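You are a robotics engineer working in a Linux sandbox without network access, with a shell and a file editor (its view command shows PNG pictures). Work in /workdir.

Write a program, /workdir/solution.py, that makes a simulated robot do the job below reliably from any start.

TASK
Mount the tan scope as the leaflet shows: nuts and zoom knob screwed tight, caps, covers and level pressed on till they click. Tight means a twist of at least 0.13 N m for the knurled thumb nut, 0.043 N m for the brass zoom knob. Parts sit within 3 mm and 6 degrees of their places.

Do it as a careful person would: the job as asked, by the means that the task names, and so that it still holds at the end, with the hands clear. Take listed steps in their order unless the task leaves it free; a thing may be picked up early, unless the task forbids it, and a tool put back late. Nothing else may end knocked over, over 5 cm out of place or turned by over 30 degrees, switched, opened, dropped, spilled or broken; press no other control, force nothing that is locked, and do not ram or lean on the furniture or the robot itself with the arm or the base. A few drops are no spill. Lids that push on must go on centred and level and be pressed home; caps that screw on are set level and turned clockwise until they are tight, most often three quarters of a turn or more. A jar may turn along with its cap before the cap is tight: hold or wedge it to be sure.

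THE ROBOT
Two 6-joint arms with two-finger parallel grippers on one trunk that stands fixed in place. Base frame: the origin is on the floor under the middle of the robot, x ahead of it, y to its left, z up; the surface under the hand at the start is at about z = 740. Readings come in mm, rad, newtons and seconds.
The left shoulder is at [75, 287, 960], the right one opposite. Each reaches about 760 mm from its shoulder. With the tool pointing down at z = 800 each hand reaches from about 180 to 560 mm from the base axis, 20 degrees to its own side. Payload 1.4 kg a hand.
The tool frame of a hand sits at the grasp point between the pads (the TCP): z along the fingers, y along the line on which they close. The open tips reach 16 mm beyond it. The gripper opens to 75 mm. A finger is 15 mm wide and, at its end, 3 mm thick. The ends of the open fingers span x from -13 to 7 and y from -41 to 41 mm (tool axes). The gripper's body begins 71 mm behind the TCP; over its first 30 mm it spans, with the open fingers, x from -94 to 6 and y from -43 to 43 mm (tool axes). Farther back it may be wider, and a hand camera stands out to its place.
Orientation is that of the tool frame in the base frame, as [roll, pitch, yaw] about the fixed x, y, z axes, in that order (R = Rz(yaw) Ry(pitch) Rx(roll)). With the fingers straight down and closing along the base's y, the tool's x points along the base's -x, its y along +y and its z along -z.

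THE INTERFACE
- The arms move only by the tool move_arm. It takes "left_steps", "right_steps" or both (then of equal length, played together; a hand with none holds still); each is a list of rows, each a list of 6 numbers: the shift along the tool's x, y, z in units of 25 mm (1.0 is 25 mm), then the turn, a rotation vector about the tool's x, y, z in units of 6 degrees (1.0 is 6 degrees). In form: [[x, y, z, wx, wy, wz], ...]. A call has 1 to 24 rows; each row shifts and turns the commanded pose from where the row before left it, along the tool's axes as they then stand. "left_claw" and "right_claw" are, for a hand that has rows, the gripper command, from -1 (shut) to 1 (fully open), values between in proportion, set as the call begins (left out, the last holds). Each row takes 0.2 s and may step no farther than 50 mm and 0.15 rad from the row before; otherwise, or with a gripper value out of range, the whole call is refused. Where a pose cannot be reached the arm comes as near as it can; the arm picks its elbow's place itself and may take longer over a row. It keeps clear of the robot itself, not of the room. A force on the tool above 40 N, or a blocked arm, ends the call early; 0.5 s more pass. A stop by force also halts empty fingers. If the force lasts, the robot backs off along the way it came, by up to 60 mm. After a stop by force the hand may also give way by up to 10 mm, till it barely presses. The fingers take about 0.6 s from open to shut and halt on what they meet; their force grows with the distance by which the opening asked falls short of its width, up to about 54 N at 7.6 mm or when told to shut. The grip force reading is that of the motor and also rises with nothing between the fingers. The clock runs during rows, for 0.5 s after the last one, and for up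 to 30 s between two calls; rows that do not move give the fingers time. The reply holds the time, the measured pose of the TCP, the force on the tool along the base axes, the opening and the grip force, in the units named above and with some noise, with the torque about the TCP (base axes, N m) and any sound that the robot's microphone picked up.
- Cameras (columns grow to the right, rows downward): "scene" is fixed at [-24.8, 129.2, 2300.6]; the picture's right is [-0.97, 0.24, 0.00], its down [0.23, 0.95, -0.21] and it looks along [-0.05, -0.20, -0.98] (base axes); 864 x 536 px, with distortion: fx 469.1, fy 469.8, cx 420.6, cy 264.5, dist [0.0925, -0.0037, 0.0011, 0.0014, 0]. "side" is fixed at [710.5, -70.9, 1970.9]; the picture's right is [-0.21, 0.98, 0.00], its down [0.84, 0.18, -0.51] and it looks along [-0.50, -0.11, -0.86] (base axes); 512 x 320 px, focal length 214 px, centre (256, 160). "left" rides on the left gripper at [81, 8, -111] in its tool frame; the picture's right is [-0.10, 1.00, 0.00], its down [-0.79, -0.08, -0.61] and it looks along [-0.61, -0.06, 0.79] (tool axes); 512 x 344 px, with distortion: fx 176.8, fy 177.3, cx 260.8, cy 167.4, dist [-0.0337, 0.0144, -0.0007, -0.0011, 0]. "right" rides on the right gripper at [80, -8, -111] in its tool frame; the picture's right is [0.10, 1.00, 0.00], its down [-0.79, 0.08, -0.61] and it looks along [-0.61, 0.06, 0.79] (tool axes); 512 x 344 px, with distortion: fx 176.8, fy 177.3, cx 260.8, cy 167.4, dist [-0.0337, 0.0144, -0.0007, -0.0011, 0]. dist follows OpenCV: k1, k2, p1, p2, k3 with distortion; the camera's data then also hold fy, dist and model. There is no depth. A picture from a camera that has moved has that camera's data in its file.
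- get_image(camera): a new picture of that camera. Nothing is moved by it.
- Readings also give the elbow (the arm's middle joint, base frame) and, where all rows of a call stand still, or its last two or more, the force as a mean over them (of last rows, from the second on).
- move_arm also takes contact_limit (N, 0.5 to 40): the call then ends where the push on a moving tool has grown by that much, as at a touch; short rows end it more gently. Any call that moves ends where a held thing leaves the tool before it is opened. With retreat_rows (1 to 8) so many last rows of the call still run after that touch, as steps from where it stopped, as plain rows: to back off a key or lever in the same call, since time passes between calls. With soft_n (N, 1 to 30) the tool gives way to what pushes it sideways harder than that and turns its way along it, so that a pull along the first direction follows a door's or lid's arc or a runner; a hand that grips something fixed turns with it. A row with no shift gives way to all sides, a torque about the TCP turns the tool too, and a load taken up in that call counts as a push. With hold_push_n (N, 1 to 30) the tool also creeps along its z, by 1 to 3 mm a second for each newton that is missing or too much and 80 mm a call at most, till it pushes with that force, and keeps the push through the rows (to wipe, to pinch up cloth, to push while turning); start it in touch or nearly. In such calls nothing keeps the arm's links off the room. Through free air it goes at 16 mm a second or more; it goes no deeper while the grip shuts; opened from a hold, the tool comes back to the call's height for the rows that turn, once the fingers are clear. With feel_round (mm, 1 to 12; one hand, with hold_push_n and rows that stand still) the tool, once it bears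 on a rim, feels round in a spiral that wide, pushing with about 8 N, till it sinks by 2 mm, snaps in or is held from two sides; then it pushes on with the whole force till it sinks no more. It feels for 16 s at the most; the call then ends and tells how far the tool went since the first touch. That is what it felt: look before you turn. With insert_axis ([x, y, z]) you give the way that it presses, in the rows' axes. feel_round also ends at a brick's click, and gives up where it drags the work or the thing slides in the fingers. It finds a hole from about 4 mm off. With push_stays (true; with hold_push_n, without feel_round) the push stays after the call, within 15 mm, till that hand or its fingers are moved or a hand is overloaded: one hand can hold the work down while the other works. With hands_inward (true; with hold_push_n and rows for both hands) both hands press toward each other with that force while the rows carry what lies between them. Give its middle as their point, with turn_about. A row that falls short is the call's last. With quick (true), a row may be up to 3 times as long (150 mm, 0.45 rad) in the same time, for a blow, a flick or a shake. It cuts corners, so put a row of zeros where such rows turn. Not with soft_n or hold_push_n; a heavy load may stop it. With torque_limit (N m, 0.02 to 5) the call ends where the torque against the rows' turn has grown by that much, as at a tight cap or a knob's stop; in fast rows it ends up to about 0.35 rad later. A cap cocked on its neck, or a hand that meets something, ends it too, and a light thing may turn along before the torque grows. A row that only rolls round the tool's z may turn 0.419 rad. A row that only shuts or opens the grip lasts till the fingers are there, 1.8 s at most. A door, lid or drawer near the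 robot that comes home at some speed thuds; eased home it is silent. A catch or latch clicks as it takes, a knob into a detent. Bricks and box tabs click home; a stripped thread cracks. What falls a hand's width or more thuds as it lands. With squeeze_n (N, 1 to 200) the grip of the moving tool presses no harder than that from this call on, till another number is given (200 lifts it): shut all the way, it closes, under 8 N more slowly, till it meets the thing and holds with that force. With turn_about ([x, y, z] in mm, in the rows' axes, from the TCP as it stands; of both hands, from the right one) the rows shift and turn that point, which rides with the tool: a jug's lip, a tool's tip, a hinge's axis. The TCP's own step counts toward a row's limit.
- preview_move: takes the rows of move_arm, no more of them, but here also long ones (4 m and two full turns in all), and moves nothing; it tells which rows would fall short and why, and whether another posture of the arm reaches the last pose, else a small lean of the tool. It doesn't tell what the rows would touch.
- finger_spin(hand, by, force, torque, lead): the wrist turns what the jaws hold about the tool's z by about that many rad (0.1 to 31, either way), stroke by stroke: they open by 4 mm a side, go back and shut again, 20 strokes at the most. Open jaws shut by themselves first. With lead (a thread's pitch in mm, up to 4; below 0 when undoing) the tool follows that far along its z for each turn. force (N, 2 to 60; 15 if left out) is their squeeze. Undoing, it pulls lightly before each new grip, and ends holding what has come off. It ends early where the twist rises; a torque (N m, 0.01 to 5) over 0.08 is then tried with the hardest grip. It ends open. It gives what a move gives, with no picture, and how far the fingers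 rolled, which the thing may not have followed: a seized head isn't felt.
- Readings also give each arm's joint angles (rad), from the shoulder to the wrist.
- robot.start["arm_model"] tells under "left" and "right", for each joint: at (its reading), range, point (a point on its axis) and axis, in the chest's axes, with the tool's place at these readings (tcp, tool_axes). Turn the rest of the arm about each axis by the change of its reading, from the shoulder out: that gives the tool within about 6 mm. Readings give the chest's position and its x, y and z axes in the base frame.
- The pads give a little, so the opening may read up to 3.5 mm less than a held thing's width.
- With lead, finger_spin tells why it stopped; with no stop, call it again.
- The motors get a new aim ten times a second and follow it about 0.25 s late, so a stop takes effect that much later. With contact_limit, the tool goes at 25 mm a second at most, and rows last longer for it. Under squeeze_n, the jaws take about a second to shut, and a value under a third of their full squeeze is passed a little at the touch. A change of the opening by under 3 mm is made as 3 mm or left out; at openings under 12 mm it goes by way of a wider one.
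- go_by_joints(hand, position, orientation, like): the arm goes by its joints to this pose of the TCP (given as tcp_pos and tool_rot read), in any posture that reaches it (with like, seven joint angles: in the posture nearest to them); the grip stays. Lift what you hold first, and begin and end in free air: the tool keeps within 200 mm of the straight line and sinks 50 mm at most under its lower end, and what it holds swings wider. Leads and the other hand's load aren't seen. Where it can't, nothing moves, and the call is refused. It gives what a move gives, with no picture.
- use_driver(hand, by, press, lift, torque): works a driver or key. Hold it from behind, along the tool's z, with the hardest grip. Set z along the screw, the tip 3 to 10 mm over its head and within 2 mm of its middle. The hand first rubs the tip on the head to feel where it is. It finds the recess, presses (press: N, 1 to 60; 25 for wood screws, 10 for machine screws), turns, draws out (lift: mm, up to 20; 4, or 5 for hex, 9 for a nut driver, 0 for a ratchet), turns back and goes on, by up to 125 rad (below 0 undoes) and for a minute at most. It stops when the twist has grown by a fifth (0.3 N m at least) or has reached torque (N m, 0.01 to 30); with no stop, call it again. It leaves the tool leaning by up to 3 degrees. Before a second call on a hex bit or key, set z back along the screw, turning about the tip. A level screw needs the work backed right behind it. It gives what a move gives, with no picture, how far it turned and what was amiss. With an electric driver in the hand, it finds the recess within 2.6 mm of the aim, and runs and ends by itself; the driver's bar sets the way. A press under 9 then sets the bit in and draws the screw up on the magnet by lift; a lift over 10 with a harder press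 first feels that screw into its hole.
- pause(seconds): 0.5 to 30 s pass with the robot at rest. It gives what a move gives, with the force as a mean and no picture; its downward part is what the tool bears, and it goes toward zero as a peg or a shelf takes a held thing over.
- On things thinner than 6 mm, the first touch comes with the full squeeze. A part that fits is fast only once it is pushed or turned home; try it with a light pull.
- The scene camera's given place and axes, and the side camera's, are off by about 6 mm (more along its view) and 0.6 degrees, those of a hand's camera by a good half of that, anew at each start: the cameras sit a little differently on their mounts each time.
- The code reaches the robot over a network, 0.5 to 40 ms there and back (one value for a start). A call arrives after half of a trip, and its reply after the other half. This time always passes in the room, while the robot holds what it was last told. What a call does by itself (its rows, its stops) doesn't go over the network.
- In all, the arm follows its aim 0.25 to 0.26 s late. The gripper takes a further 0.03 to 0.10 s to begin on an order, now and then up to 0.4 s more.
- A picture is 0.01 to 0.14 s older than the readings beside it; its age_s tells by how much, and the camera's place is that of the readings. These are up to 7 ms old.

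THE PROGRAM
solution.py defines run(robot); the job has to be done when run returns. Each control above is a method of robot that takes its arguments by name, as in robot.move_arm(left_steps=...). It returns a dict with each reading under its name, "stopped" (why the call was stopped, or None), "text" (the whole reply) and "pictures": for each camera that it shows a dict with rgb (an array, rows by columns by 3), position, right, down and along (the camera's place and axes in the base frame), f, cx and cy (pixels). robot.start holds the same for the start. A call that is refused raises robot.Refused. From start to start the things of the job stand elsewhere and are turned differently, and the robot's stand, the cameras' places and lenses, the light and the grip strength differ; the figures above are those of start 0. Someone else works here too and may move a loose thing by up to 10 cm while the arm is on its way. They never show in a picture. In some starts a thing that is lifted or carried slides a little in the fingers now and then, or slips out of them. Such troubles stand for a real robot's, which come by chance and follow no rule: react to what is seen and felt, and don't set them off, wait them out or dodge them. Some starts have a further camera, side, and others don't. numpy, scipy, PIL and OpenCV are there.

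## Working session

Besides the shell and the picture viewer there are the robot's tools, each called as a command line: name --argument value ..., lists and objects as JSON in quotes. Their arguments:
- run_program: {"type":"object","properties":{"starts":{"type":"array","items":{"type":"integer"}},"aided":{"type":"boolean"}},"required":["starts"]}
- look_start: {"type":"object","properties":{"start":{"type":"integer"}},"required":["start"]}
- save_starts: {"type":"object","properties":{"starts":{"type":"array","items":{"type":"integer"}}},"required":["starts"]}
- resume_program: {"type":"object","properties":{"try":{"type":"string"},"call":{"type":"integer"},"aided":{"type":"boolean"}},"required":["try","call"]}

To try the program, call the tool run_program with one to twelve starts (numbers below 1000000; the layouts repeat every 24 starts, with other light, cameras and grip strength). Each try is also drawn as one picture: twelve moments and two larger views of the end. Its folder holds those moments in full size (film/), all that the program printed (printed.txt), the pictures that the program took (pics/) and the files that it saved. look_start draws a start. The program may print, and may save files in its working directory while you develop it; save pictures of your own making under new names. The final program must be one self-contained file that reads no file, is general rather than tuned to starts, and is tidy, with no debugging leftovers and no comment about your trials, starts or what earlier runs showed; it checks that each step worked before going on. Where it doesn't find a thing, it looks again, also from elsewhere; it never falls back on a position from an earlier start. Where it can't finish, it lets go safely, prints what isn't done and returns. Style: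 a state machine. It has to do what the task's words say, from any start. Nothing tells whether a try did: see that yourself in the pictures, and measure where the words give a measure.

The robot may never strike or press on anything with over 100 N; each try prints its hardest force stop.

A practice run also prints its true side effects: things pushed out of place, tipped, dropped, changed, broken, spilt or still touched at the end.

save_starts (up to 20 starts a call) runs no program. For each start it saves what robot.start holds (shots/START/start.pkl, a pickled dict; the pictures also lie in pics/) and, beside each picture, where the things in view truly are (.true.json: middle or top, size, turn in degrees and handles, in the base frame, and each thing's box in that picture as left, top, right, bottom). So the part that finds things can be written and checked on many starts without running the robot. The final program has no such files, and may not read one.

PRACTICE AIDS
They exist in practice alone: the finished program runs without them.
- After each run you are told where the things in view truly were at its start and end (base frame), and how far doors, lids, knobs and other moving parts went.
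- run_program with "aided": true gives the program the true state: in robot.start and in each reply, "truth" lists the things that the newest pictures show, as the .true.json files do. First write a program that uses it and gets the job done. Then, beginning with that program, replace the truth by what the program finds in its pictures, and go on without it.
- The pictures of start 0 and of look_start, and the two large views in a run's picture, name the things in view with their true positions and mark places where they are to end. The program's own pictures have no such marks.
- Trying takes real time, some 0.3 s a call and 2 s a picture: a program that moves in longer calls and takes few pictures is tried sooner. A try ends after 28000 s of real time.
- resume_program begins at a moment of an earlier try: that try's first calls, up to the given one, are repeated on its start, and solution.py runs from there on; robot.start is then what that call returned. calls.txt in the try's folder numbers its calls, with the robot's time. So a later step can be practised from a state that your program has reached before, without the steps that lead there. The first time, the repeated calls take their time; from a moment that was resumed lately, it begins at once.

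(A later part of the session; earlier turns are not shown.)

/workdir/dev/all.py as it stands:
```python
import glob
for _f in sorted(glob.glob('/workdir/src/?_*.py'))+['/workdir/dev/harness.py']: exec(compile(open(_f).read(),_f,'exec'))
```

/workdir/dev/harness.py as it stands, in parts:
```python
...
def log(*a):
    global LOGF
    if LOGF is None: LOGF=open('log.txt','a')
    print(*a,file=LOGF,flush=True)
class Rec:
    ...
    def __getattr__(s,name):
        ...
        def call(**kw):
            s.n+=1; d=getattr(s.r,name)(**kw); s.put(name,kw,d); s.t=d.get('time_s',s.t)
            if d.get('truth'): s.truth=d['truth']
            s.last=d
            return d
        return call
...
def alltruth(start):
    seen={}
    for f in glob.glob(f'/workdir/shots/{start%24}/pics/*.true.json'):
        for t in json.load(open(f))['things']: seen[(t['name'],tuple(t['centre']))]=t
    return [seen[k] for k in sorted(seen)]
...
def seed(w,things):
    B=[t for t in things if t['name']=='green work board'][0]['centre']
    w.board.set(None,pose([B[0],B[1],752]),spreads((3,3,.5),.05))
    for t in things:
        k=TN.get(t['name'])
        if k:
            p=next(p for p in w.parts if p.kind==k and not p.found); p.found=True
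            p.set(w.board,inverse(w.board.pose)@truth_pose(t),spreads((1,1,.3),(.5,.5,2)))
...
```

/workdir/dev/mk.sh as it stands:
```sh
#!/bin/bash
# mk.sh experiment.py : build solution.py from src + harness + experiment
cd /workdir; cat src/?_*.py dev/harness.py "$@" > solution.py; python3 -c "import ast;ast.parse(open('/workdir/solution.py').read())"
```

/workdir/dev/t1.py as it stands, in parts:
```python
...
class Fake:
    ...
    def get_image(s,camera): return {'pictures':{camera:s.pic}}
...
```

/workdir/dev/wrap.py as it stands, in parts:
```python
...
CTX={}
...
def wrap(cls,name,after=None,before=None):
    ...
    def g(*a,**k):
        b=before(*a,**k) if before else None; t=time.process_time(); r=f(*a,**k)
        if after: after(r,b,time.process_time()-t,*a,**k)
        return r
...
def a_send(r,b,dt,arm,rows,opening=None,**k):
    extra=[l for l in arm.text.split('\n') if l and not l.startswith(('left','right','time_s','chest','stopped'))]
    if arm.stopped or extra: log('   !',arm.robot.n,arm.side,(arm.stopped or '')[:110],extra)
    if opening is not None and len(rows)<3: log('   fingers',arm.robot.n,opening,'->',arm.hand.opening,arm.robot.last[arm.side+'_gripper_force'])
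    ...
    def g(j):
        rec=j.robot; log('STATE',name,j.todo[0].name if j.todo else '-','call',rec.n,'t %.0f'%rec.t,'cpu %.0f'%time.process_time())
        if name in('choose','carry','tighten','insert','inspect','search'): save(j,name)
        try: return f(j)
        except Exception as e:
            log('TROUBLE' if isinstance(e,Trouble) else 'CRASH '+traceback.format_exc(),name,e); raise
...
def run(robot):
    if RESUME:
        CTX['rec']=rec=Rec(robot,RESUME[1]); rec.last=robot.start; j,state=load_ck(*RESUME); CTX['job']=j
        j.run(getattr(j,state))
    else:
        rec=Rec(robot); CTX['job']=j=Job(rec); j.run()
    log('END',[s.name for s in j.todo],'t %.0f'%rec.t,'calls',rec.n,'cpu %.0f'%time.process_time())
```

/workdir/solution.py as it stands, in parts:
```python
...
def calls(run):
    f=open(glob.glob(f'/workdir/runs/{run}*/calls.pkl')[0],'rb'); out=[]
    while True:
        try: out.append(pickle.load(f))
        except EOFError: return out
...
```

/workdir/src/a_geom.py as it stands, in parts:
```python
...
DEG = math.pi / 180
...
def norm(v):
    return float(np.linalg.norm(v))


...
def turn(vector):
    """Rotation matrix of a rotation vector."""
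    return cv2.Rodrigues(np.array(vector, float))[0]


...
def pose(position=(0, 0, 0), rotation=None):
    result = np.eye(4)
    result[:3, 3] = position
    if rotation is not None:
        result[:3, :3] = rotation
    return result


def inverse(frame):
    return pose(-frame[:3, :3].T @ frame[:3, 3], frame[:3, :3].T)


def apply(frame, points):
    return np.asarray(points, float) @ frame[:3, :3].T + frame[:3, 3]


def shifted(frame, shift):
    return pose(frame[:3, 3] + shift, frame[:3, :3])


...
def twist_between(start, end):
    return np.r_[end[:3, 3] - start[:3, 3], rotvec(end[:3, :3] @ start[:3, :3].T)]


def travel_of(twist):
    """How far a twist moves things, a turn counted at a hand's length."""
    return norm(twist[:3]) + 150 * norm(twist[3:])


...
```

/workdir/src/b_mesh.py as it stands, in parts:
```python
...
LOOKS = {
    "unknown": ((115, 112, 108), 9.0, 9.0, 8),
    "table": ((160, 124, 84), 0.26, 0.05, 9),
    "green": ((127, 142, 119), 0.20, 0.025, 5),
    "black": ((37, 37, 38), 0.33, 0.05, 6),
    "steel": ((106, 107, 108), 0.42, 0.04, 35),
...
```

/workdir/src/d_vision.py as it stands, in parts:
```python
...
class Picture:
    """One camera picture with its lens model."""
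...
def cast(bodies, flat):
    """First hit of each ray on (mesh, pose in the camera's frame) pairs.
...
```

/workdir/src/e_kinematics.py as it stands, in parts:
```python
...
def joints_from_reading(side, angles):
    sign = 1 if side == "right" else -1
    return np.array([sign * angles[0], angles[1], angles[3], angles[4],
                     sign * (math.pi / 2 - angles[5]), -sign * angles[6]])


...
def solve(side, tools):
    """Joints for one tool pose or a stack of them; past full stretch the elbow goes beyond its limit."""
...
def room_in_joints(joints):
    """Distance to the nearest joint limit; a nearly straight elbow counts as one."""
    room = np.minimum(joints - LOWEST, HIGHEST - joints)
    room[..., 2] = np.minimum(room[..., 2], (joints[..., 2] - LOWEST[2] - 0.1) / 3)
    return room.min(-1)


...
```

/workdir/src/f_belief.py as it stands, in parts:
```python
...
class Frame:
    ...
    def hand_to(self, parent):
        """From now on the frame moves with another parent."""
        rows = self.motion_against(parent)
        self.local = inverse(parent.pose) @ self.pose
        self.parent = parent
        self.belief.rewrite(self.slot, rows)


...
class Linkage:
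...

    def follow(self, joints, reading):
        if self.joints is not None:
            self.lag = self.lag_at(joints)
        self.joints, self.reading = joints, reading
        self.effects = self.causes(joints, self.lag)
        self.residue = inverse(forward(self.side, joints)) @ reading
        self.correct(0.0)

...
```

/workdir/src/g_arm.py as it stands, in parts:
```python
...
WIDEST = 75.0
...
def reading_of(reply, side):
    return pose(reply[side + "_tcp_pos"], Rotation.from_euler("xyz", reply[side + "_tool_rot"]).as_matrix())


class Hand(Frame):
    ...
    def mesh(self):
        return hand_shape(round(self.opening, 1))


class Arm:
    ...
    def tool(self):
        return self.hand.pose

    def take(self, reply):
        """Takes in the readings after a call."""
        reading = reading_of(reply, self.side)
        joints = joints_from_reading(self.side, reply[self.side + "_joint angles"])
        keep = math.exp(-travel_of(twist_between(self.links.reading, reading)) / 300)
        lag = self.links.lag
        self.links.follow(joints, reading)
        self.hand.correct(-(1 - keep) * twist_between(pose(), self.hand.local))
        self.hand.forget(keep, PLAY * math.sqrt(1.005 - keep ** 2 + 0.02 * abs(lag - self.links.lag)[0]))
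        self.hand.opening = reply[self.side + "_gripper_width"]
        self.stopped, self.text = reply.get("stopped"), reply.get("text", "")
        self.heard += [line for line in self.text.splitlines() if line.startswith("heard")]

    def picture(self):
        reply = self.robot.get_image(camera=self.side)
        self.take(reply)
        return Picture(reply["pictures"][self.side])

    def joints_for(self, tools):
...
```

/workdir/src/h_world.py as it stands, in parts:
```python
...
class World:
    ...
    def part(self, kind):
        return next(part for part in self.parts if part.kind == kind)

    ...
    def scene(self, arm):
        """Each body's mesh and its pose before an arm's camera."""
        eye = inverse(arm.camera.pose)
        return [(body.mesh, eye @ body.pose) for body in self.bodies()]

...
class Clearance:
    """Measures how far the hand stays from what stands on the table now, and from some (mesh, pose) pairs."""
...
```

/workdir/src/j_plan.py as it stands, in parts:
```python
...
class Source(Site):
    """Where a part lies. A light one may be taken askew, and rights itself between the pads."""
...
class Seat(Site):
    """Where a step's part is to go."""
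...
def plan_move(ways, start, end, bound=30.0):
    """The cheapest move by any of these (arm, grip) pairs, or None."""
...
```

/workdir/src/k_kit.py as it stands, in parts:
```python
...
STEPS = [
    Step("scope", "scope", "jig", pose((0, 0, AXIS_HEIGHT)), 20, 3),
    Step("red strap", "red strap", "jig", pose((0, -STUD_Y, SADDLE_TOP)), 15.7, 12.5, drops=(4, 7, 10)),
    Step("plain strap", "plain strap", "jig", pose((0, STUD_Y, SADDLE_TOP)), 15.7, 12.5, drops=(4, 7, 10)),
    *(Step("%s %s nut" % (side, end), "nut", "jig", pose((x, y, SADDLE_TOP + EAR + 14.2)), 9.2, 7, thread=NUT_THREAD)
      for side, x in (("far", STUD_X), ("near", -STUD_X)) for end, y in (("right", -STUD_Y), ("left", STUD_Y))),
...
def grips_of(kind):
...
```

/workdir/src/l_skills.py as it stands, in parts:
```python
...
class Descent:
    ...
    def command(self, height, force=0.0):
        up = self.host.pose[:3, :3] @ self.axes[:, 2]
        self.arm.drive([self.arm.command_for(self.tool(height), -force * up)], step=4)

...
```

run_program --starts '[1,2,7]' --aided true

```text
start 1: the program crashed; ended at 2 s after 2 calls; force stops 0; side effects: none; picture: runs/021_start1/film.png
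truly, at the start (base frame, mm): tan scope middle [540.0, 135.0, 789.0], turned -90.0 degrees; plain ring strap middle [553.0, -84.0, 762.0], turned -178.0 degrees; ring strap with red seat middle [491.0, -254.0, 765.0], turned 4.0 degrees; knurled thumb nut middle [357.0, -60.0, 762.0], turned 103.0 degrees; knurled thumb nut middle [287.0, -225.0, 762.0], turned -31.0 degrees; knurled thumb nut middle [335.0, -427.0, 762.0], turned 100.0 degrees; knurled thumb nut middle [574.0, -206.0, 762.0], turned 53.0 degrees; red spirit level middle [443.0, -267.0, 761.0], turned -73.0 degrees; brass zoom knob middle [410.0, -450.0, 776.0], turned -90.0 degrees; large turret cap middle [317.0, 219.0, 762.0], turned 180.0 degrees; small turret cap middle [360.0, 201.0, 766.0], turned -90.0 degrees; big lens cover middle [356.0, -244.0, 781.0], turned 0.0 degrees; small lens cover middle [371.0, 284.0, 775.0], turned 0.0 degrees; scope mount jig middle [430.0, -80.0, 789.0], turned -90.0 degrees; green work board middle [430.0, -80.0, 761.0], turned -90.0 degrees
truly, at the end (base frame, mm): tan scope middle [540.0, 135.0, 789.0], turned -90.0 degrees; plain ring strap middle [553.0, -84.0, 762.0], turned -178.0 degrees; ring strap with red seat middle [491.0, -254.0, 765.0], turned 4.0 degrees; knurled thumb nut middle [357.0, -60.0, 762.0], turned 103.0 degrees; knurled thumb nut middle [287.0, -225.0, 762.0], turned -31.0 degrees; knurled thumb nut middle [335.0, -427.0, 762.0], turned 100.0 degrees; knurled thumb nut middle [574.0, -206.0, 762.0], turned 53.0 degrees; red spirit level middle [443.0, -267.0, 761.0], turned -73.0 degrees; brass zoom knob middle [410.0, -450.0, 776.0], turned -90.0 degrees; large turret cap middle [317.0, 219.0, 762.0], turned 180.0 degrees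; small turret cap middle [360.0, 201.0, 766.0], turned -90.0 degrees; big lens cover middle [356.0, -244.0, 781.0], turned 0.0 degrees; small lens cover middle [371.0, 284.0, 775.0], turned 0.0 degrees; scope mount jig middle [430.0, -80.0, 789.0], turned -90.0 degrees; green work board middle [430.0, -80.0, 761.0], turned -90.0 degrees; brass rod guide middle [565.0, 445.0, 767.0], turned -90.0 degrees
Traceback (most recent call last):
  File "solution.py", line 2696, in run
    rec=Rec(robot); CTX['job']=j=Job(rec); j.run()
                                           ~~~~~^^
  File "solution.py", line 2194, in run
    state = state()
  File "solution.py", line 2667, in g
    try: return f(j)
                ~^^^
  File "solution.py", line 2280, in survey
    views = [view for station in OVERVIEWS for view in self.view_of(*station)]
                                                       ~~~~~~~~~~~~^^^^^^^^^^
  File "solution.py", line 2241, in view_of
    return [self.world.look(arm, watch)]
            ~~~~~~~~~~~~~~~^^^^^^^^^^^^
  File "solution.py", line 2613, in g
    b=before(*a,**k) if before else None; t=time.process_time(); r=f(*a,**k)
                                                                   ~^^^^^^^^
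  File "solution.py", line 1328, in look
    picture = self.picture(arm, picture)
  File "solution.py", line 1282, in picture
    picture = picture or arm.picture()
                         ~~~~~~~~~~~^^
  File "solution.py", line 1111, in picture
    self.take(reply)
    ~~~~~~~~~^^^^^^^
  File "solution.py", line 1098, in take
    reading = reading_of(reply, self.side)
  File "solution.py", line 1065, in reading_of
    return pose(reply[side + "_tcp_pos"], Rotation.from_euler("xyz", reply[side + "_tool_rot"]).as_matrix())
                ~~~~~^^^^^^^^^^^^^^^^^^^
KeyError: 'left_tcp_pos'

start 2: the program crashed; ended at 2 s after 2 calls; force stops 0; side effects: none; picture: runs/021_start2/film.png
truly, at the start (base frame, mm): tan scope middle [540.0, 185.0, 789.0], turned -90.0 degrees; plain ring strap middle [407.0, -266.0, 762.0], turned -179.0 degrees; ring strap with red seat middle [572.0, -38.0, 765.0], turned 141.0 degrees; knurled thumb nut middle [489.0, -278.0, 762.0], turned -65.0 degrees; knurled thumb nut middle [302.0, -1.0, 762.0], turned 64.0 degrees; knurled thumb nut middle [365.0, -377.0, 762.0], turned -26.0 degrees; knurled thumb nut middle [342.0, -143.0, 762.0], turned 19.0 degrees; red spirit level middle [440.0, -430.0, 761.0], turned 91.0 degrees; brass zoom knob middle [410.0, -400.0, 776.0], turned -90.0 degrees; large turret cap middle [460.0, 348.0, 762.0], turned -77.0 degrees; small turret cap middle [360.0, 251.0, 766.0], turned -90.0 degrees; big lens cover middle [356.0, -194.0, 781.0], turned 0.0 degrees; small lens cover middle [371.0, 334.0, 775.0], turned 0.0 degrees; scope mount jig middle [430.0, -30.0, 789.0], turned -90.0 degrees; green work board middle [430.0, -30.0, 761.0], turned -90.0 degrees
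truly, at the end (base frame, mm): tan scope middle [540.0, 185.0, 789.0], turned -90.0 degrees; plain ring strap middle [407.0, -266.0, 762.0], turned -179.0 degrees; ring strap with red seat middle [572.0, -38.0, 765.0], turned 141.0 degrees; knurled thumb nut middle [489.0, -278.0, 762.0], turned -65.0 degrees; knurled thumb nut middle [302.0, -1.0, 762.0], turned 64.0 degrees; knurled thumb nut middle [365.0, -377.0, 762.0], turned -26.0 degrees; knurled thumb nut middle [342.0, -143.0, 762.0], turned 19.0 degrees; red spirit level middle [440.0, -430.0, 761.0], turned 91.0 degrees; brass zoom knob middle [410.0, -400.0, 776.0], turned -90.0 degrees; large turret cap middle [460.0, 348.0, 762.0], turned -77.0 degrees; small turret cap middle [360.0, 251.0, 766.0], turned -90.0 degrees; big lens cover middle [356.0, -194.0, 781.0], turned 0.0 degrees; small lens cover middle [371.0, 334.0, 775.0], turned 0.0 degrees; scope mount jig middle [430.0, -30.0, 789.0], turned -90.0 degrees; green work board middle [430.0, -30.0, 761.0], turned -90.0 degrees; brass rod guide middle [565.0, 495.0, 767.0], turned -90.0 degrees
Traceback (most recent call last):
  File "solution.py", line 2696, in run
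    rec=Rec(robot); CTX['job']=j=Job(rec); j.run()
                                           ~~~~~^^
  File "solution.py", line 2194, in run
    state = state()
  File "solution.py", line 2667, in g
    try: return f(j)
                ~^^^
  File "solution.py", line 2280, in survey
    views = [view for station in OVERVIEWS for view in self.view_of(*station)]
                                                       ~~~~~~~~~~~~^^^^^^^^^^
  File "solution.py", line 2241, in view_of
    return [self.world.look(arm, watch)]
            ~~~~~~~~~~~~~~~^^^^^^^^^^^^
  File "solution.py", line 2613, in g
    b=before(*a,**k) if before else None; t=time.process_time(); r=f(*a,**k)
                                                                   ~^^^^^^^^
  File "solution.py", line 1328, in look
    picture = self.picture(arm, picture)
  File "solution.py", line 1282, in picture
    picture = picture or arm.picture()
                         ~~~~~~~~~~~^^
  File "solution.py", line 1111, in picture
    self.take(reply)
    ~~~~~~~~~^^^^^^^
  File "solution.py", line 1098, in take
    reading = reading_of(reply, self.side)
  File "solution.py", line 1065, in reading_of
    return pose(reply[side + "_tcp_pos"], Rotation.from_euler("xyz", reply[side + "_tool_rot"]).as_matrix())
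                ~~~~~^^^^^^^^^^^^^^^^^^^
KeyError: 'left_tcp_pos'

start 7: the program crashed; ended at 5 s after 3 calls; force stops 0; side effects: none; picture: runs/021_start7/film.png
truly, at the start (base frame, mm): tan scope middle [490.0, 135.0, 789.0], turned -90.0 degrees; plain ring strap middle [463.0, -164.0, 762.0], turned -17.0 degrees; ring strap with red seat middle [248.0, -319.0, 765.0], turned -126.0 degrees; knurled thumb nut middle [274.0, -410.0, 762.0], turned 83.0 degrees; knurled thumb nut middle [250.0, -186.0, 762.0], turned -2.0 degrees; knurled thumb nut middle [449.0, -501.0, 762.0], turned 4.0 degrees; knurled thumb nut middle [321.0, -479.0, 762.0], turned -25.0 degrees; red spirit level middle [525.0, -121.0, 761.0], turned 39.0 degrees; brass zoom knob middle [360.0, -450.0, 776.0], turned -90.0 degrees; large turret cap middle [269.0, 174.0, 762.0], turned 0.0 degrees; small turret cap middle [310.0, 201.0, 766.0], turned -90.0 degrees; big lens cover middle [306.0, -244.0, 781.0], turned 0.0 degrees; small lens cover middle [321.0, 284.0, 775.0], turned 0.0 degrees; scope mount jig middle [380.0, -80.0, 789.0], turned -90.0 degrees; green work board middle [380.0, -80.0, 761.0], turned -90.0 degrees; scope leaflet middle [696.0, -87.0, 873.0], turned -84.0 degrees
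truly, at the end (base frame, mm): tan scope middle [490.0, 135.0, 789.0], turned -90.0 degrees; plain ring strap middle [463.0, -164.0, 762.0], turned -17.0 degrees; ring strap with red seat middle [248.0, -319.0, 765.0], turned -126.0 degrees; knurled thumb nut middle [274.0, -410.0, 762.0], turned 83.0 degrees; knurled thumb nut middle [250.0, -186.0, 762.0], turned -2.0 degrees; knurled thumb nut middle [449.0, -501.0, 762.0], turned 4.0 degrees; knurled thumb nut middle [321.0, -479.0, 762.0], turned -25.0 degrees; red spirit level middle [525.0, -121.0, 761.0], turned 39.0 degrees; brass zoom knob middle [360.0, -450.0, 776.0], turned -90.0 degrees; large turret cap middle [269.0, 174.0, 762.0], turned 0.0 degrees; small turret cap middle [310.0, 201.0, 766.0], turned -90.0 degrees; big lens cover middle [306.0, -244.0, 781.0], turned 0.0 degrees; small lens cover middle [321.0, 284.0, 775.0], turned 0.0 degrees; scope mount jig middle [380.0, -80.0, 789.0], turned -90.0 degrees; green work board middle [380.0, -80.0, 761.0], turned -90.0 degrees; brass rod guide middle [515.0, 445.0, 767.0], turned -90.0 degrees
Traceback (most recent call last):
  File "solution.py", line 2696, in run
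    rec=Rec(robot); CTX['job']=j=Job(rec); j.run()
                                           ~~~~~^^
  File "solution.py", line 2194, in run
    state = state()
  File "solution.py", line 2667, in g
    try: return f(j)
                ~^^^
  File "solution.py", line 2280, in survey
    views = [view for station in OVERVIEWS for view in self.view_of(*station)]
                                                       ~~~~~~~~~~~~^^^^^^^^^^
  File "solution.py", line 2241, in view_of
    return [self.world.look(arm, watch)]
            ~~~~~~~~~~~~~~~^^^^^^^^^^^^
  File "solution.py", line 2613, in g
    b=before(*a,**k) if before else None; t=time.process_time(); r=f(*a,**k)
                                                                   ~^^^^^^^^
  File "solution.py", line 1328, in look
    picture = self.picture(arm, picture)
  File "solution.py", line 1282, in picture
    picture = picture or arm.picture()
                         ~~~~~~~~~~~^^
  File "solution.py", line 1111, in picture
    self.take(reply)
    ~~~~~~~~~^^^^^^^
  File "solution.py", line 1098, in take
    reading = reading_of(reply, self.side)
  File "solution.py", line 1065, in reading_of
    return pose(reply[side + "_tcp_pos"], Rotation.from_euler("xyz", reply[side + "_tool_rot"]).as_matrix())
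                ~~~~~^^^^^^^^^^^^^^^^^^^
KeyError: 'left_tcp_pos'
```

```bash
cd /workdir && grep -n "def picture" -A14 runs/020_start1/solution.py | head -50; python3 - <<'EOF'
exec(open('/workdir/dev/all.py').read())
c=calls('021_start7')
for n,name,kw,d in c[1:]: print(n,name,[k for k in d], d['text'][:700])
EOF
```

```text
1041:    def picture(self):
1042-        return Picture(self.robot.get_image(camera=self.side)["pictures"][self.side])
1043-
1044-    def joints_for(self, tools):
1045-        return self.links.joints_for(tools @ inverse(self.hand.local))
1046-
1047-    def tool_at(self, joints):
1048-        true = joints + self.links.effects @ self.links.values
1049-        return forward(self.side, true) @ self.links.residue @ self.hand.local
1050-
1051-    def reading_at(self, joints):
1052-        return forward(self.side, joints) @ self.links.residue
1053-
1054-    def send(self, rows, opening=None, **options):
1055-        options[self.side + "_steps"] = rows
--
1156:    def picture(self, arm):
1157-        """A new picture with the colour cast taken out, by the board's green."""
1158-        picture = arm.picture()
1159-        pixels = np.mgrid[4:picture.width:9, 4:picture.height:9].reshape(2, -1).T
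1160-        material = cast(self.scene(arm), picture.flat(pixels))[2]
1161-        colours = picture.rgb[pixels[:, 1], pixels[:, 0]][material == MATERIAL["green"]]
1162-        colours = colours[(colours[:, 1] > 0.97 * colours.max(1)) & (colours[:, 1] > 45)]
1163-        if len(colours) > 60:
1164-            arm.gain = np.array(LOOKS["green"][0]) / np.median(colours, 0)
1165-        picture.balance(np.ones(3) if arm.gain is None else arm.gain)
1166-        return picture
1167-
1168-    def fit(self, arm, picture, group, extra=None):
1169-        bodies = self.bodies()
1170-        doubt = group[0].doubt_against(arm.camera) + self.bias(arm, group[0])
1 move_arm ['stopped', 'text', 'time_s', 'left_tcp_pos', 'left_tool_rot', 'left_contact_force', 'left_torque', 'left_gripper_width', 'left_gripper_force', 'left_joint angles', 'left_elbow', 'right_tcp_pos', 'right_tool_rot', 'right_contact_force', 'right_torque', 'right_gripper_width', 'right_gripper_force', 'right_joint angles', 'right_elbow', "right joints allow a turn about the tool's z of", 'chest position', 'chest axes', 'truth', 'pictures'] time_s: 3.1
left_tcp_pos: [268.6, 51.5, 981.9]
left_tool_rot: [-3.141, 0.003, 3.138]
left_contact_force: [-0.1, -0.1, -0.3]
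left_torque: [0.03, -0.02, 0.01]
left_gripper_width: 75.0
left_gripper_force: 0.0
left_joint angles: [0.778, 0.316, 0.0, 1.45, 1.374, 1.573, 0.775]
left_elbow: [133.1, 228.1, 1210.8]
right_tcp_pos: [262.9, -447.1, 1007.0]
right_tool_rot: [3.108, 0.159, 2.789]
right_contact_force: [0.9, -0.3, 1.5]
right_torque: [-0.05, 0.02, -0.04]
right_gripper_width: 75.0
right_gripper_force: 0.1
right_joint angles: [-0.628, -0.047, 0.0, 1.749, 1.297, 1.497, -0.274]
right_elbow: [66.0, -303.9, 1223.8]
right joints allow a turn about the tool's z of: [2.443, -1.745]
chest position: [0.1
2 move_arm ['stopped', 'text', 'time_s', 'left_tcp_pos', 'left_tool_rot', 'left_contact_force', 'left_torque', 'left_gripper_width', 'left_gripper_force', 'left_joint angles', 'left_elbow', 'right_tcp_pos', 'right_tool_rot', 'right_contact_force', 'right_torque', 'right_gripper_width', 'right_gripper_force', 'right_joint angles', 'right_elbow', "left joints allow a turn about the tool's z of", 'chest position', 'chest axes', 'truth', 'pictures'] time_s: 5.0
left_tcp_pos: [325.9, 145.8, 909.8]
left_tool_rot: [-3.135, -0.119, -3.138]
left_contact_force: [0.7, -0.7, 0.5]
left_torque: [0.01, 0.02, 0.01]
left_gripper_width: 75.0
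left_gripper_force: 0.1
left_joint angles: [0.435, 0.41, 0.0, 1.635, 1.201, 1.515, 0.435]
left_elbow: [174.1, 246.9, 1202.0]
right_tcp_pos: [262.9, -447.0, 1006.9]
right_tool_rot: [3.108, 0.157, 2.789]
right_contact_force: [1.3, -0.6, 0.5]
right_torque: [-0.02, 0.02, -0.03]
right_gripper_width: 75.0
right_gripper_force: 0.0
right_joint angles: [-0.628, -0.047, 0.0, 1.749, 1.297, 1.497, -0.274]
right_elbow: [66.0, -303.9, 1223.8]
left joints allow a turn about the tool's z of: [2.618, -1.571]
chest position: [0.1,
3 get_image ['stopped', 'text', 'taken', 'truth', 'pictures'] taken
```

```bash
cd /workdir && cat > dev/sub.py <<'EOF'
def sub(f,a,b,n=1):
    f='/workdir/'+f; s=open(f).read(); assert s.count(a)==n,(f,a,s.count(a)); open(f,'w').write(s.replace(a,b))
EOF
python3 - <<'EOF'
exec(open('/workdir/dev/sub.py').read())
sub('src/g_arm.py','''    def take(self, reply):
        """Takes in the readings after a call."""
        reading = reading_of(reply, self.side)
        joints = joints_from_reading(self.side, reply[self.side + "_joint angles"])
        keep''','''    def follow(self, joints, reading):
        keep''')
sub('src/g_arm.py','''        self.hand.opening = reply[self.side + "_gripper_width"]
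''','''
    def take(self, reply):
        """Takes in the readings after a call."""
        self.follow(joints_from_reading(self.side, reply[self.side + "_joint angles"]), reading_of(reply, self.side))
        self.hand.opening = reply[self.side + "_gripper_width"]
''')
sub('src/g_arm.py','''        reply = self.robot.get_image(camera=self.side)
        self.take(reply)
        return Picture(reply["pictures"][self.side])
''','''        """A new picture. Its camera's place tells whether the arm has crept since the last readings."""
        picture = Picture(self.robot.get_image(camera=self.side)["pictures"][self.side])
        reading, links = picture.given @ inverse(self.mount), self.links
        if travel_of(twist_between(links.reading, reading)) > 0.6:
            self.follow(solve(self.side, reading @ inverse(links.residue)), reading)
        return picture
''')
sub('dev/harness.py',"            s.last=d\n","            if 'time_s' in d: s.last=d\n")
sub('dev/wrap.py',"'time_s','chest','stopped'","'time_s','chest','stopped'")
EOF
dev/mk.sh dev/wrap.py
```

```text
(no output)
```

run_program --starts '[1]' --aided true

```text
start 1: the program crashed; ended at 31 s after 12 calls; force stops 0; side effects: none; picture: runs/022_start1/film.png
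truly, at the start (base frame, mm): tan scope middle [540.0, 135.0, 789.0], turned -90.0 degrees; plain ring strap middle [553.0, -84.0, 762.0], turned -178.0 degrees; ring strap with red seat middle [491.0, -254.0, 765.0], turned 4.0 degrees; knurled thumb nut middle [357.0, -60.0, 762.0], turned 103.0 degrees; knurled thumb nut middle [287.0, -225.0, 762.0], turned -31.0 degrees; knurled thumb nut middle [335.0, -427.0, 762.0], turned 100.0 degrees; knurled thumb nut middle [574.0, -206.0, 762.0], turned 53.0 degrees; red spirit level middle [443.0, -267.0, 761.0], turned -73.0 degrees; brass zoom knob middle [410.0, -450.0, 776.0], turned -90.0 degrees; large turret cap middle [317.0, 219.0, 762.0], turned 180.0 degrees; small turret cap middle [360.0, 201.0, 766.0], turned -90.0 degrees; big lens cover middle [356.0, -244.0, 781.0], turned 0.0 degrees; small lens cover middle [371.0, 284.0, 775.0], turned 0.0 degrees; scope mount jig middle [430.0, -80.0, 789.0], turned -90.0 degrees; green work board middle [430.0, -80.0, 761.0], turned -90.0 degrees
truly, at the end (base frame, mm): tan scope middle [540.0, 135.0, 789.0], turned -90.0 degrees; plain ring strap middle [553.0, -84.0, 762.0], turned -178.0 degrees; ring strap with red seat middle [491.0, -254.0, 765.0], turned 4.0 degrees; knurled thumb nut middle [357.0, -60.0, 762.0], turned 103.0 degrees; knurled thumb nut middle [287.0, -225.0, 762.0], turned -31.0 degrees; knurled thumb nut middle [335.0, -427.0, 762.0], turned 100.0 degrees; knurled thumb nut middle [574.0, -206.0, 762.0], turned 53.0 degrees; red spirit level middle [443.0, -267.0, 761.0], turned -73.0 degrees; brass zoom knob middle [410.0, -450.0, 776.0], turned -90.0 degrees; large turret cap middle [317.0, 219.0, 762.0], turned 180.0 degrees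; small turret cap middle [360.0, 201.0, 766.0], turned -90.0 degrees; big lens cover middle [356.0, -244.0, 781.0], turned 0.0 degrees; small lens cover middle [371.0, 284.0, 775.0], turned 0.0 degrees; scope mount jig middle [430.0, -80.0, 789.0], turned -90.0 degrees; green work board middle [430.0, -80.0, 761.0], turned -90.0 degrees; wooden rod handle middle [710.0, 395.0, 811.0], turned -90.0 degrees
Traceback (most recent call last):
  File "solution.py", line 2700, in run
    rec=Rec(robot); CTX['job']=j=Job(rec); j.run()
                                           ~~~~~^^
  File "solution.py", line 2198, in run
    state = state()
  File "solution.py", line 2671, in g
    try: return f(j)
                ~^^^
  File "solution.py", line 2360, in approach
    there = confirm(world, world.look(arm, [part]), part)
  File "solution.py", line 2617, in g
    b=before(*a,**k) if before else None; t=time.process_time(); r=f(*a,**k)
                                                                   ~^^^^^^^^
  File "solution.py", line 1616, in confirm
    here = search.judge(part.kind, local, spreads(0.7, 1.5))
  File "solution.py", line 2618, in g
    if after: after(r,b,time.process_time()-t,*a,**k)
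              ~~~~~^^^^^^^^^^^^^^^^^^^^^^^^^^^^^^^^^^
  File "solution.py", line 2646, in a_judge
    if CTX.get('conf'): log('    judge',sg(r))
                                        ~~^^^
  File "solution.py", line 2644, in sg
    def sg(s): return '%s %s tilt %.0f a%.0f q%.2f s%.2f m%.0f%s'%(s.kind,s.middle.round(),angle_between(s.local[:3,2],Z),s.area,s.quality,s.share,s.merit,'*'*s.convincing)
                                                                                                                                                           ~~~^~~~~~~~~~~~~
TypeError: can't multiply sequence by non-int of type 'numpy.bool'
```

```bash
cd /workdir && sed -i "s/'\*'\*s.convincing/'*'*int(s.convincing)/" dev/wrap.py && cat > dev/fake.py <<'EOF'
# crude kinematic stand-in, only to exercise code paths:  python3 dev/fake.py START
import sys
exec(open('/workdir/dev/all.py').read())
exec(compile(open('/workdir/dev/wrap.py').read(),'wrap','exec'))
ST=int(sys.argv[1]); d=f'/tmp/fake_start{ST}'; os.system(f'rm -rf {d}; mkdir {d}'); os.chdir(d)
RGB=np.array([l[0] for l in LOOKS.values()],float)
class Fake:
    class Refused(Exception): pass
    def __init__(s):
        s.start=pickle.load(open(f'/workdir/shots/{ST}/start.pkl','rb')); s.w=World(s); seed(s.w,alltruth(ST)); s.t=0
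        s.cmd={a.side:a.command.copy() for a in s.w.arms}; s.turn={}
        for a in s.w.arms: s.start['pictures'][a.side]=s.shoot(a)
    def shoot(s,a):
        d=dict(s.start['pictures'][a.side]); P=Picture(d); T=a.links.reading@a.mount
        flat=P.flat(np.moveaxis(np.mgrid[:P.height,:P.width][::-1],0,-1)).reshape(-1,2)
        dep,own,mat,nor=cast(s.w.scene(a),flat); im=RGB[mat]*(1.05-.2*np.abs(nor[:,:1])*(mat>2)[:,None])
        d.update(rgb=np.uint8(np.clip(cv2.GaussianBlur(im.reshape(P.height,P.width,3),(0,0),.6)+np.random.randn(P.height,P.width,3)*2,0,255)),position=T[:3,3],right=T[:3,0],down=T[:3,1],along=T[:3,2]); return d
    def get_image(s,camera): return {'stopped':None,'text':'','pictures':{camera:s.shoot(s.w.arms[camera=='right'])}}
    def move_arm(s,**k):
        side='left' if 'left_steps' in k else 'right'; a=s.w.arms[side=='right']; j=CTX['job']; text=''; stopped=None
        rows=k[side+'_steps']; assert 1<=len(rows)<=24
        if side+'_claw' in k:
            o=(k[side+'_claw']+1)*WIDEST/2; near=min(s.w.parts,key=lambda p:norm(apply(p.pose,p.mesh.centre)-a.tool[:3,3]))
            if o<1:
                step=j.todo[0]
                if step in j.mounted: o=step.thread.width-.7; s.gr=near
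                else: o=j.move.grip.width-.7; near.hand_to(a.hand); a.held=near
            elif a.held:
                p=a.held; a.held=None; p.hand_to(s.w.board)
                if j.todo[0].falls and j.descent.host is not j.world.board: p.local=shifted(p.local,-Z*j.drop)
            a.hand.opening=o
        for r in rows:
            r=np.array(r); q=3 if k.get('quick') else 1; assert norm(r[:3])*25<=50*q and norm(r[3:])*6*DEG<=.15*q,r
            s.cmd[side]=s.cmd[side]@pose(r[:3]*25,turn(r[3:]*6*DEG)); s.t+=.2
            if 'torque_limit' in k:
                s.turn[s.gr]=s.turn.get(s.gr,0)+r[5]*6
                if s.turn[s.gr]>6*360: stopped='torque'; break
        R=s.cmd[side].copy(); D=j.descent
        if a.held and D and D.arm.side==side:
            h=D.height+(R[:3,3]-D.arm.links.reading[:3,3])@(D.host.pose[:3,:3]@D.axes[:,2]); st=j.todo[0]; lo=st.drops[0] if st.thread and D.host is not j.world.board else 0
            if norm(R[:3,3]-D.arm.links.reading[:3,3])<40:
                if h<lo or D.twist>40 and h>lo+1: R=shifted(R,(lo-h)*(D.host.pose[:3,:3]@D.axes[:,2]))
                if h<-7 and st.snaps: text='heard: snap'
        J=solve(side,R@inverse(a.links.residue))
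        if room_in_joints(J)<-.02: log('OUT OF RANGE',J)
        a.links.follow(J,R); sg_=1 if side=='right' else -1; s.t+=.5
        out={'stopped':stopped,'text':text,'time_s':s.t,side+'_tcp_pos':R[:3,3],side+'_tool_rot':Rotation.from_matrix(R[:3,:3]).as_euler('xyz'),side+'_gripper_width':a.hand.opening,side+'_gripper_force':0,side+'_contact_force':[0,0,0],
             side+'_joint angles':[sg_*J[0],J[1],0,J[2],J[3],math.pi/2-sg_*J[4],-sg_*J[5]]}
        return out
run(Fake())
EOF
export OMP_NUM_THREADS=1; timeout 570 python3 dev/fake.py 1 2>&1 | tail -20; grep -E "STATE|TROUBLE|END|RANGE|plan|discover" /tmp/fake_start1/log.txt | cut -c1-220 | tail -70
```

```text
STATE release far left nut call 201 t 243 cpu 36
STATE tighten far left nut call 204 t 245 cpu 37
STATE choose near right nut call 267 t 348 cpu 40
  plan nut [ -95. -347.   10.] right Seat cost 3.2 (0.6 2.0 0.6) w 20.4 take z,x [ 0.32  0.1  -0.94] [-0.94 -0.11 -0.33] leave [ 0.81 -0.47 -0.34] [ 0.3  -0.17  0.94] 0.2s
STATE approach near right nut call 267 t 348 cpu 40
STATE grasp near right nut call 269 t 352 cpu 40
STATE carry near right nut call 275 t 357 cpu 41
STATE insert near right nut call 278 t 363 cpu 41
STATE release near right nut call 289 t 371 cpu 42
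STATE tighten near right nut call 292 t 373 cpu 42
STATE choose near left nut call 355 t 475 cpu 45
  plan nut [ 144. -126.   10.] right Seat cost 6.8 (0.0 5.5 1.3) w 20.4 take z,x [ 0.15 -0.06 -0.99] [-0.78  0.6  -0.16] leave [ 0.85 -0.49 -0.17] [ 0.15 -0.09  0.98] 0.1s
STATE approach near left nut call 355 t 475 cpu 45
STATE grasp near left nut call 357 t 479 cpu 46
STATE carry near left nut call 363 t 484 cpu 46
STATE insert near left nut call 366 t 491 cpu 47
STATE release near left nut call 377 t 499 cpu 47
STATE tighten near left nut call 380 t 501 cpu 48
STATE choose zoom knob call 443 t 604 cpu 50
  plan knob [ -20. -370.   24.] right Seat cost 0.5 (0.0 0.3 0.3) w 14 take z,x [ 0.75  0.14 -0.64] [-0.63 -0.11 -0.77] leave [ 0.49  0.59 -0.64] [-0.41 -0.49 -0.77] 0.1s
STATE approach zoom knob call 443 t 604 cpu 51
STATE grasp zoom knob call 445 t 607 cpu 51
STATE carry zoom knob call 451 t 612 cpu 52
STATE insert zoom knob call 453 t 616 cpu 52
STATE release zoom knob call 469 t 628 cpu 52
STATE tighten zoom knob call 472 t 630 cpu 53
STATE choose large cap call 536 t 737 cpu 55
  plan large cap [-113.  299.   10.] left Seat cost 2.3 (0.6 0.2 1.4) w 33.8 take z,x [ 0.3   0.18 -0.94] [-0.81 -0.47 -0.35] leave [ 0.22 -0.26 -0.94] [-0.6   0.72 -0.34] 0.4s
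STATE approach large cap call 536 t 737 cpu 56
STATE grasp large cap call 538 t 740 cpu 56
STATE carry large cap call 544 t 744 cpu 57
STATE insert large cap call 546 t 748 cpu 57
STATE release large cap call 561 t 759 cpu 58
STATE choose small cap call 564 t 761 cpu 58
  plan small cap [-70. 281.  14.] left Seat cost 5.8 (0.6 2.1 3.1) w 28 take z,x [ 0.5  -0.   -0.87] [-0.87  0.   -0.5 ] leave [ 0.5  -0.   -0.87] [-0.87  0.   -0.5 ] 0.2s
STATE approach small cap call 564 t 761 cpu 58
STATE grasp small cap call 566 t 764 cpu 59
STATE carry small cap call 572 t 768 cpu 60
STATE insert small cap call 574 t 772 cpu 60
STATE release small cap call 589 t 783 cpu 60
STATE choose big cover call 592 t 785 cpu 61
  plan big cover [ -74. -164.   29.] right Seat cost 3.2 (0.0 0.6 2.6) w 58 take z,x [ 0.    0.5  -0.87] [0.   0.87 0.5 ] leave [ 0.43  0.5  -0.75] [-0.25  0.87  0.43] 0.2s
STATE approach big cover call 592 t 785 cpu 61
STATE grasp big cover call 595 t 793 cpu 62
STATE carry big cover call 601 t 797 cpu 62
STATE insert big cover call 603 t 800 cpu 63
STATE release big cover call 618 t 810 cpu 63
STATE choose small cover call 621 t 812 cpu 63
  plan small cover [-59. 364.  23.] left Seat cost 3.5 (0.0 0.2 3.2) w 47.2 take z,x [-0. -0. -1.] [ 0.  1. -0.] leave [ 0.87 -0.   -0.5 ] [ 0.  1. -0.] 0.1s
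STATE approach small cover call 621 t 812 cpu 63
STATE grasp small cover call 624 t 820 cpu 64
STATE carry small cover call 630 t 824 cpu 64
STATE insert small cover call 632 t 828 cpu 65
STATE release small cover call 647 t 839 cpu 65
STATE choose level call 650 t 841 cpu 65
  plan level [  13. -187.   -0.] right Site cost 6.5 (0.5 0.3 0.8) w 29.2 take z,x [-0.07  0.24 -0.97] [-0.28  0.93  0.25] leave [ 0.22 -0.13 -0.97] [ 0.84 -0.48  0.26] 0.5s
STATE approach level call 650 t 841 cpu 66
STATE grasp level call 653 t 849 cpu 66
STATE set_aside level call 659 t 853 cpu 67
STATE choose level call 676 t 872 cpu 68
  plan level [-90. 195.  -0.] right Seat cost 4.9 (0.8 1.4 2.7) w 15.2 take z,x [ 0.09  0.15 -0.98] [-0.5  -0.85 -0.18] leave [ 0.17  0.   -0.99] [-0.99  0.01 -0.17] 0.2s
STATE approach level call 676 t 872 cpu 68
STATE grasp level call 678 t 876 cpu 69
STATE carry level call 684 t 880 cpu 69
STATE insert level call 686 t 884 cpu 70
STATE release level call 700 t 893 cpu 70
STATE choose - call 703 t 895 cpu 71
STATE inspect - call 703 t 895 cpu 71
STATE finish - call 707 t 899 cpu 72
END [] t 902 calls 708 cpu 72
```

```bash
cd /workdir && cut -c1-330 runs/022_start1/log.txt | head -30
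```

```text
STATE find_board scope call 0 t 0 cpu 0
   look 0 left [-26.7 2.9 7.0|0.6 -4.1 1.9] jig:0.70/216 board:0.79/131 stands:0.56/32 hand:0.75/83 jig [-0.3 -0.2 -0.0|-0.0 -0.0 -0.1] 0.1s
   look 0 right [-17.8 7.4 4.6|-0.4 -0.5 -2.5] jig:0.73/159 board:0.73/132 stands:0.68/22 hand:0.76/84 jig [-0.7 0.2 -0.0|-0.0 -0.1 -0.0] 0.1s
STATE survey scope call 0 t 0 cpu 1
   look 2 left [-0.0 -0.6 -1.0|-0.1 -0.2 -0.1] jig:0.71/320 board:0.91/149 hand:0.88/84 jig [-0.7 -0.2 0.0|-0.1 -0.1 -0.1] 0.1s
   look 4 left [0.1 -5.1 -0.3|-0.5 0.1 -0.2] jig:0.81/163 board:0.39/92 hand:0.70/81 jig [-0.5 -0.5 0.0|-0.1 -0.1 -0.1] 0.1s
   look 7 right [4.0 -0.2 2.8|-0.9 0.1 0.2] jig:0.75/272 board:0.79/210 stands:0.72/32 hand:0.97/85 jig [-0.6 0.3 0.1|-0.1 -0.1 -0.1] 0.1s
   look 9 right [0.5 0.0 1.2|-0.2 -0.2 0.0] jig:0.74/165 board:0.81/90 stands:0.86/21 hand:0.68/85 jig [-0.4 0.5 0.1|-0.0 -0.1 -0.0] 0.1s
  discover 4 True [] 11.6s | 
STATE choose scope call 9 t 12 cpu 13
  plan scope [110. 216.  35.] left Seat cost 5.5 (4.6 0.4 0.4) w 22 take z,x [ 0.36 -0.37 -0.86] [-0.59  0.62 -0.52] leave [ 0.35 -0.36 -0.87] [-0.6   0.63 -0.5 ] 1.5s
STATE approach scope call 9 t 12 cpu 14
   look 12 left [-1.7 -2.5 -0.7|-0.1 0.2 -0.3] jig:0.65/210 board:0.58/26 stands:0.23/12 scope:0.62/303 red strap:0.71/28 nut:0.57/17 nut:0.49/53 nut:0.71/17 knob:0.19/16 big cover:0.66/54 level:0.54/7 hand:0.46/78 jig [-0.4 0.5 0.1|-0.0 -0.1 -0.0] 0.3s
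CRASH Traceback (most recent call last):
  File "solution.py", line 2671, in g
    try: return f(j)
                ~^^^
  File "solution.py", line 2360, in approach
    there = confirm(world, world.look(arm, [part]), part)
  File "solution.py", line 2617, in g
    b=before(*a,**k) if before else None; t=time.process_time(); r=f(*a,**k)
                                                                   ~^^^^^^^^
  File "solution.py", line 1616, in confirm
    here = search.judge(part.kind, local, spreads(0.7, 1.5))
  File "solution.py", line 2618, in g
    if after: after(r,b,time.process_time()-t,*a,**k)
              ~~~~~^^^^^^^^^^^^^^^^^^^^^^^^^^^^^^^^^^
  File "solution.py", line 2646, in a_judge
    if CTX.get('conf'): log('    judge',sg(r))
                                        ~~^^^
```

```bash
cd /workdir && cat > dev/t14.py <<'EOF'
exec(open('/workdir/dev/all.py').read())
class Fake:
    def __init__(s,start): s.start=pickle.load(open(f'/workdir/shots/{start}/start.pkl','rb'))
for st in range(24):
    w=World(Fake(st)); seed(w,alltruth(st)); p=w.part('scope'); cl=Clearance(w,[p]); A=Source(cl,p); B=Seat(cl,STEPS[0],w.jig.pose@STEPS[0].seat); o=''
    for wd in (48.4,22):
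        m=plan_move([(a,g) for a in w.arms for g in grips_of('scope') if g.width==wd],A,B)
        o+=' | '+('%s %.1f (%.1f %.1f %.1f) z%s'%(m.arm.side,m.cost,m.grip.cost,m.take.cost,m.leave.cost,m.take.tool[:3,2]) if m else 'none')
    print(st,w.board.pose[:2,3].astype(int),o)
EOF
python3 dev/t14.py
```

```text
0 [430 -80]  | none | left 5.4 (4.6 0.4 0.4) z[ 0.35 -0.35 -0.87]
1 [430 -80]  | none | left 5.4 (4.6 0.3 0.4) z[ 0.35 -0.35 -0.87]
2 [430 -30]  | left 1.6 (0.2 0.6 0.8) z[ 0.   -0.17 -0.98] | left 5.3 (4.6 0.3 0.3) z[ 0.35 -0.35 -0.87]
3 [430  70]  | left 1.0 (0.0 0.5 0.4) z[ 0.  0. -1.] | left 5.1 (4.4 0.4 0.3) z[ 0.34 -0.   -0.94]
4 [430 -30]  | left 1.6 (0.2 0.6 0.8) z[ 0.   -0.17 -0.98] | left 5.3 (4.6 0.3 0.3) z[ 0.35 -0.35 -0.87]
5 [430 -30]  | left 1.6 (0.2 0.6 0.8) z[ 0.   -0.17 -0.98] | left 5.3 (4.6 0.3 0.3) z[ 0.35 -0.35 -0.87]
6 [ 430 -130]  | none | left 5.6 (4.6 0.4 0.7) z[ 0.35 -0.35 -0.87]
7 [380 -80]  | left 1.4 (0.2 0.4 0.8) z[ 0.   -0.17 -0.98] | left 5.2 (4.6 0.3 0.3) z[ 0.35 -0.35 -0.87]
8 [380  70]  | left 0.7 (0.0 0.3 0.3) z[ 0.  0. -1.] | left 4.7 (4.0 0.4 0.4) z[ 0.  0. -1.]
9 [380 -30]  | left 1.0 (0.2 0.4 0.4) z[ 0.   -0.17 -0.98] | left 5.1 (4.4 0.4 0.3) z[ 0.24 -0.24 -0.94]
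10 [ 380 -130]  | none | left 5.3 (4.6 0.3 0.4) z[ 0.35 -0.35 -0.87]
11 [430 -80]  | none | left 5.4 (4.6 0.3 0.4) z[ 0.35 -0.35 -0.87]
12 [430  20]  | left 1.2 (0.2 0.5 0.5) z[ 0.   -0.17 -0.98] | left 5.2 (4.4 0.4 0.4) z[ 0.34 -0.   -0.94]
13 [430  70]  | left 1.0 (0.0 0.5 0.4) z[ 0.  0. -1.] | left 5.1 (4.4 0.4 0.3) z[ 0.34 -0.   -0.94]
14 [ 380 -130]  | none | left 5.3 (4.6 0.3 0.4) z[ 0.35 -0.35 -0.87]
15 [ 430 -130]  | none | left 5.7 (4.6 0.4 0.7) z[ 0.35 -0.35 -0.87]
16 [430 -80]  | none | left 5.4 (4.6 0.3 0.4) z[ 0.35 -0.35 -0.87]
17 [480 -30]  | none | left 5.5 (4.6 0.5 0.4) z[ 0.35 -0.35 -0.87]
18 [430 -80]  | none | left 5.4 (4.6 0.3 0.4) z[ 0.35 -0.35 -0.87]
19 [430  20]  | left 1.2 (0.2 0.5 0.5) z[ 0.   -0.17 -0.98] | left 5.2 (4.4 0.4 0.4) z[ 0.34 -0.   -0.94]
20 [430 -30]  | left 1.6 (0.2 0.6 0.8) z[ 0.   -0.17 -0.98] | left 5.3 (4.6 0.3 0.3) z[ 0.35 -0.35 -0.87]
21 [480  20]  | none | left 5.4 (4.6 0.4 0.4) z[ 0.5  -0.   -0.87]
22 [430  70]  | left 1.0 (0.0 0.5 0.4) z[ 0.  0. -1.] | left 5.1 (4.4 0.4 0.3) z[ 0.34 -0.   -0.94]
23 [430 -80]  | none | left 5.4 (4.6 0.3 0.4) z[ 0.35 -0.35 -0.87]
```

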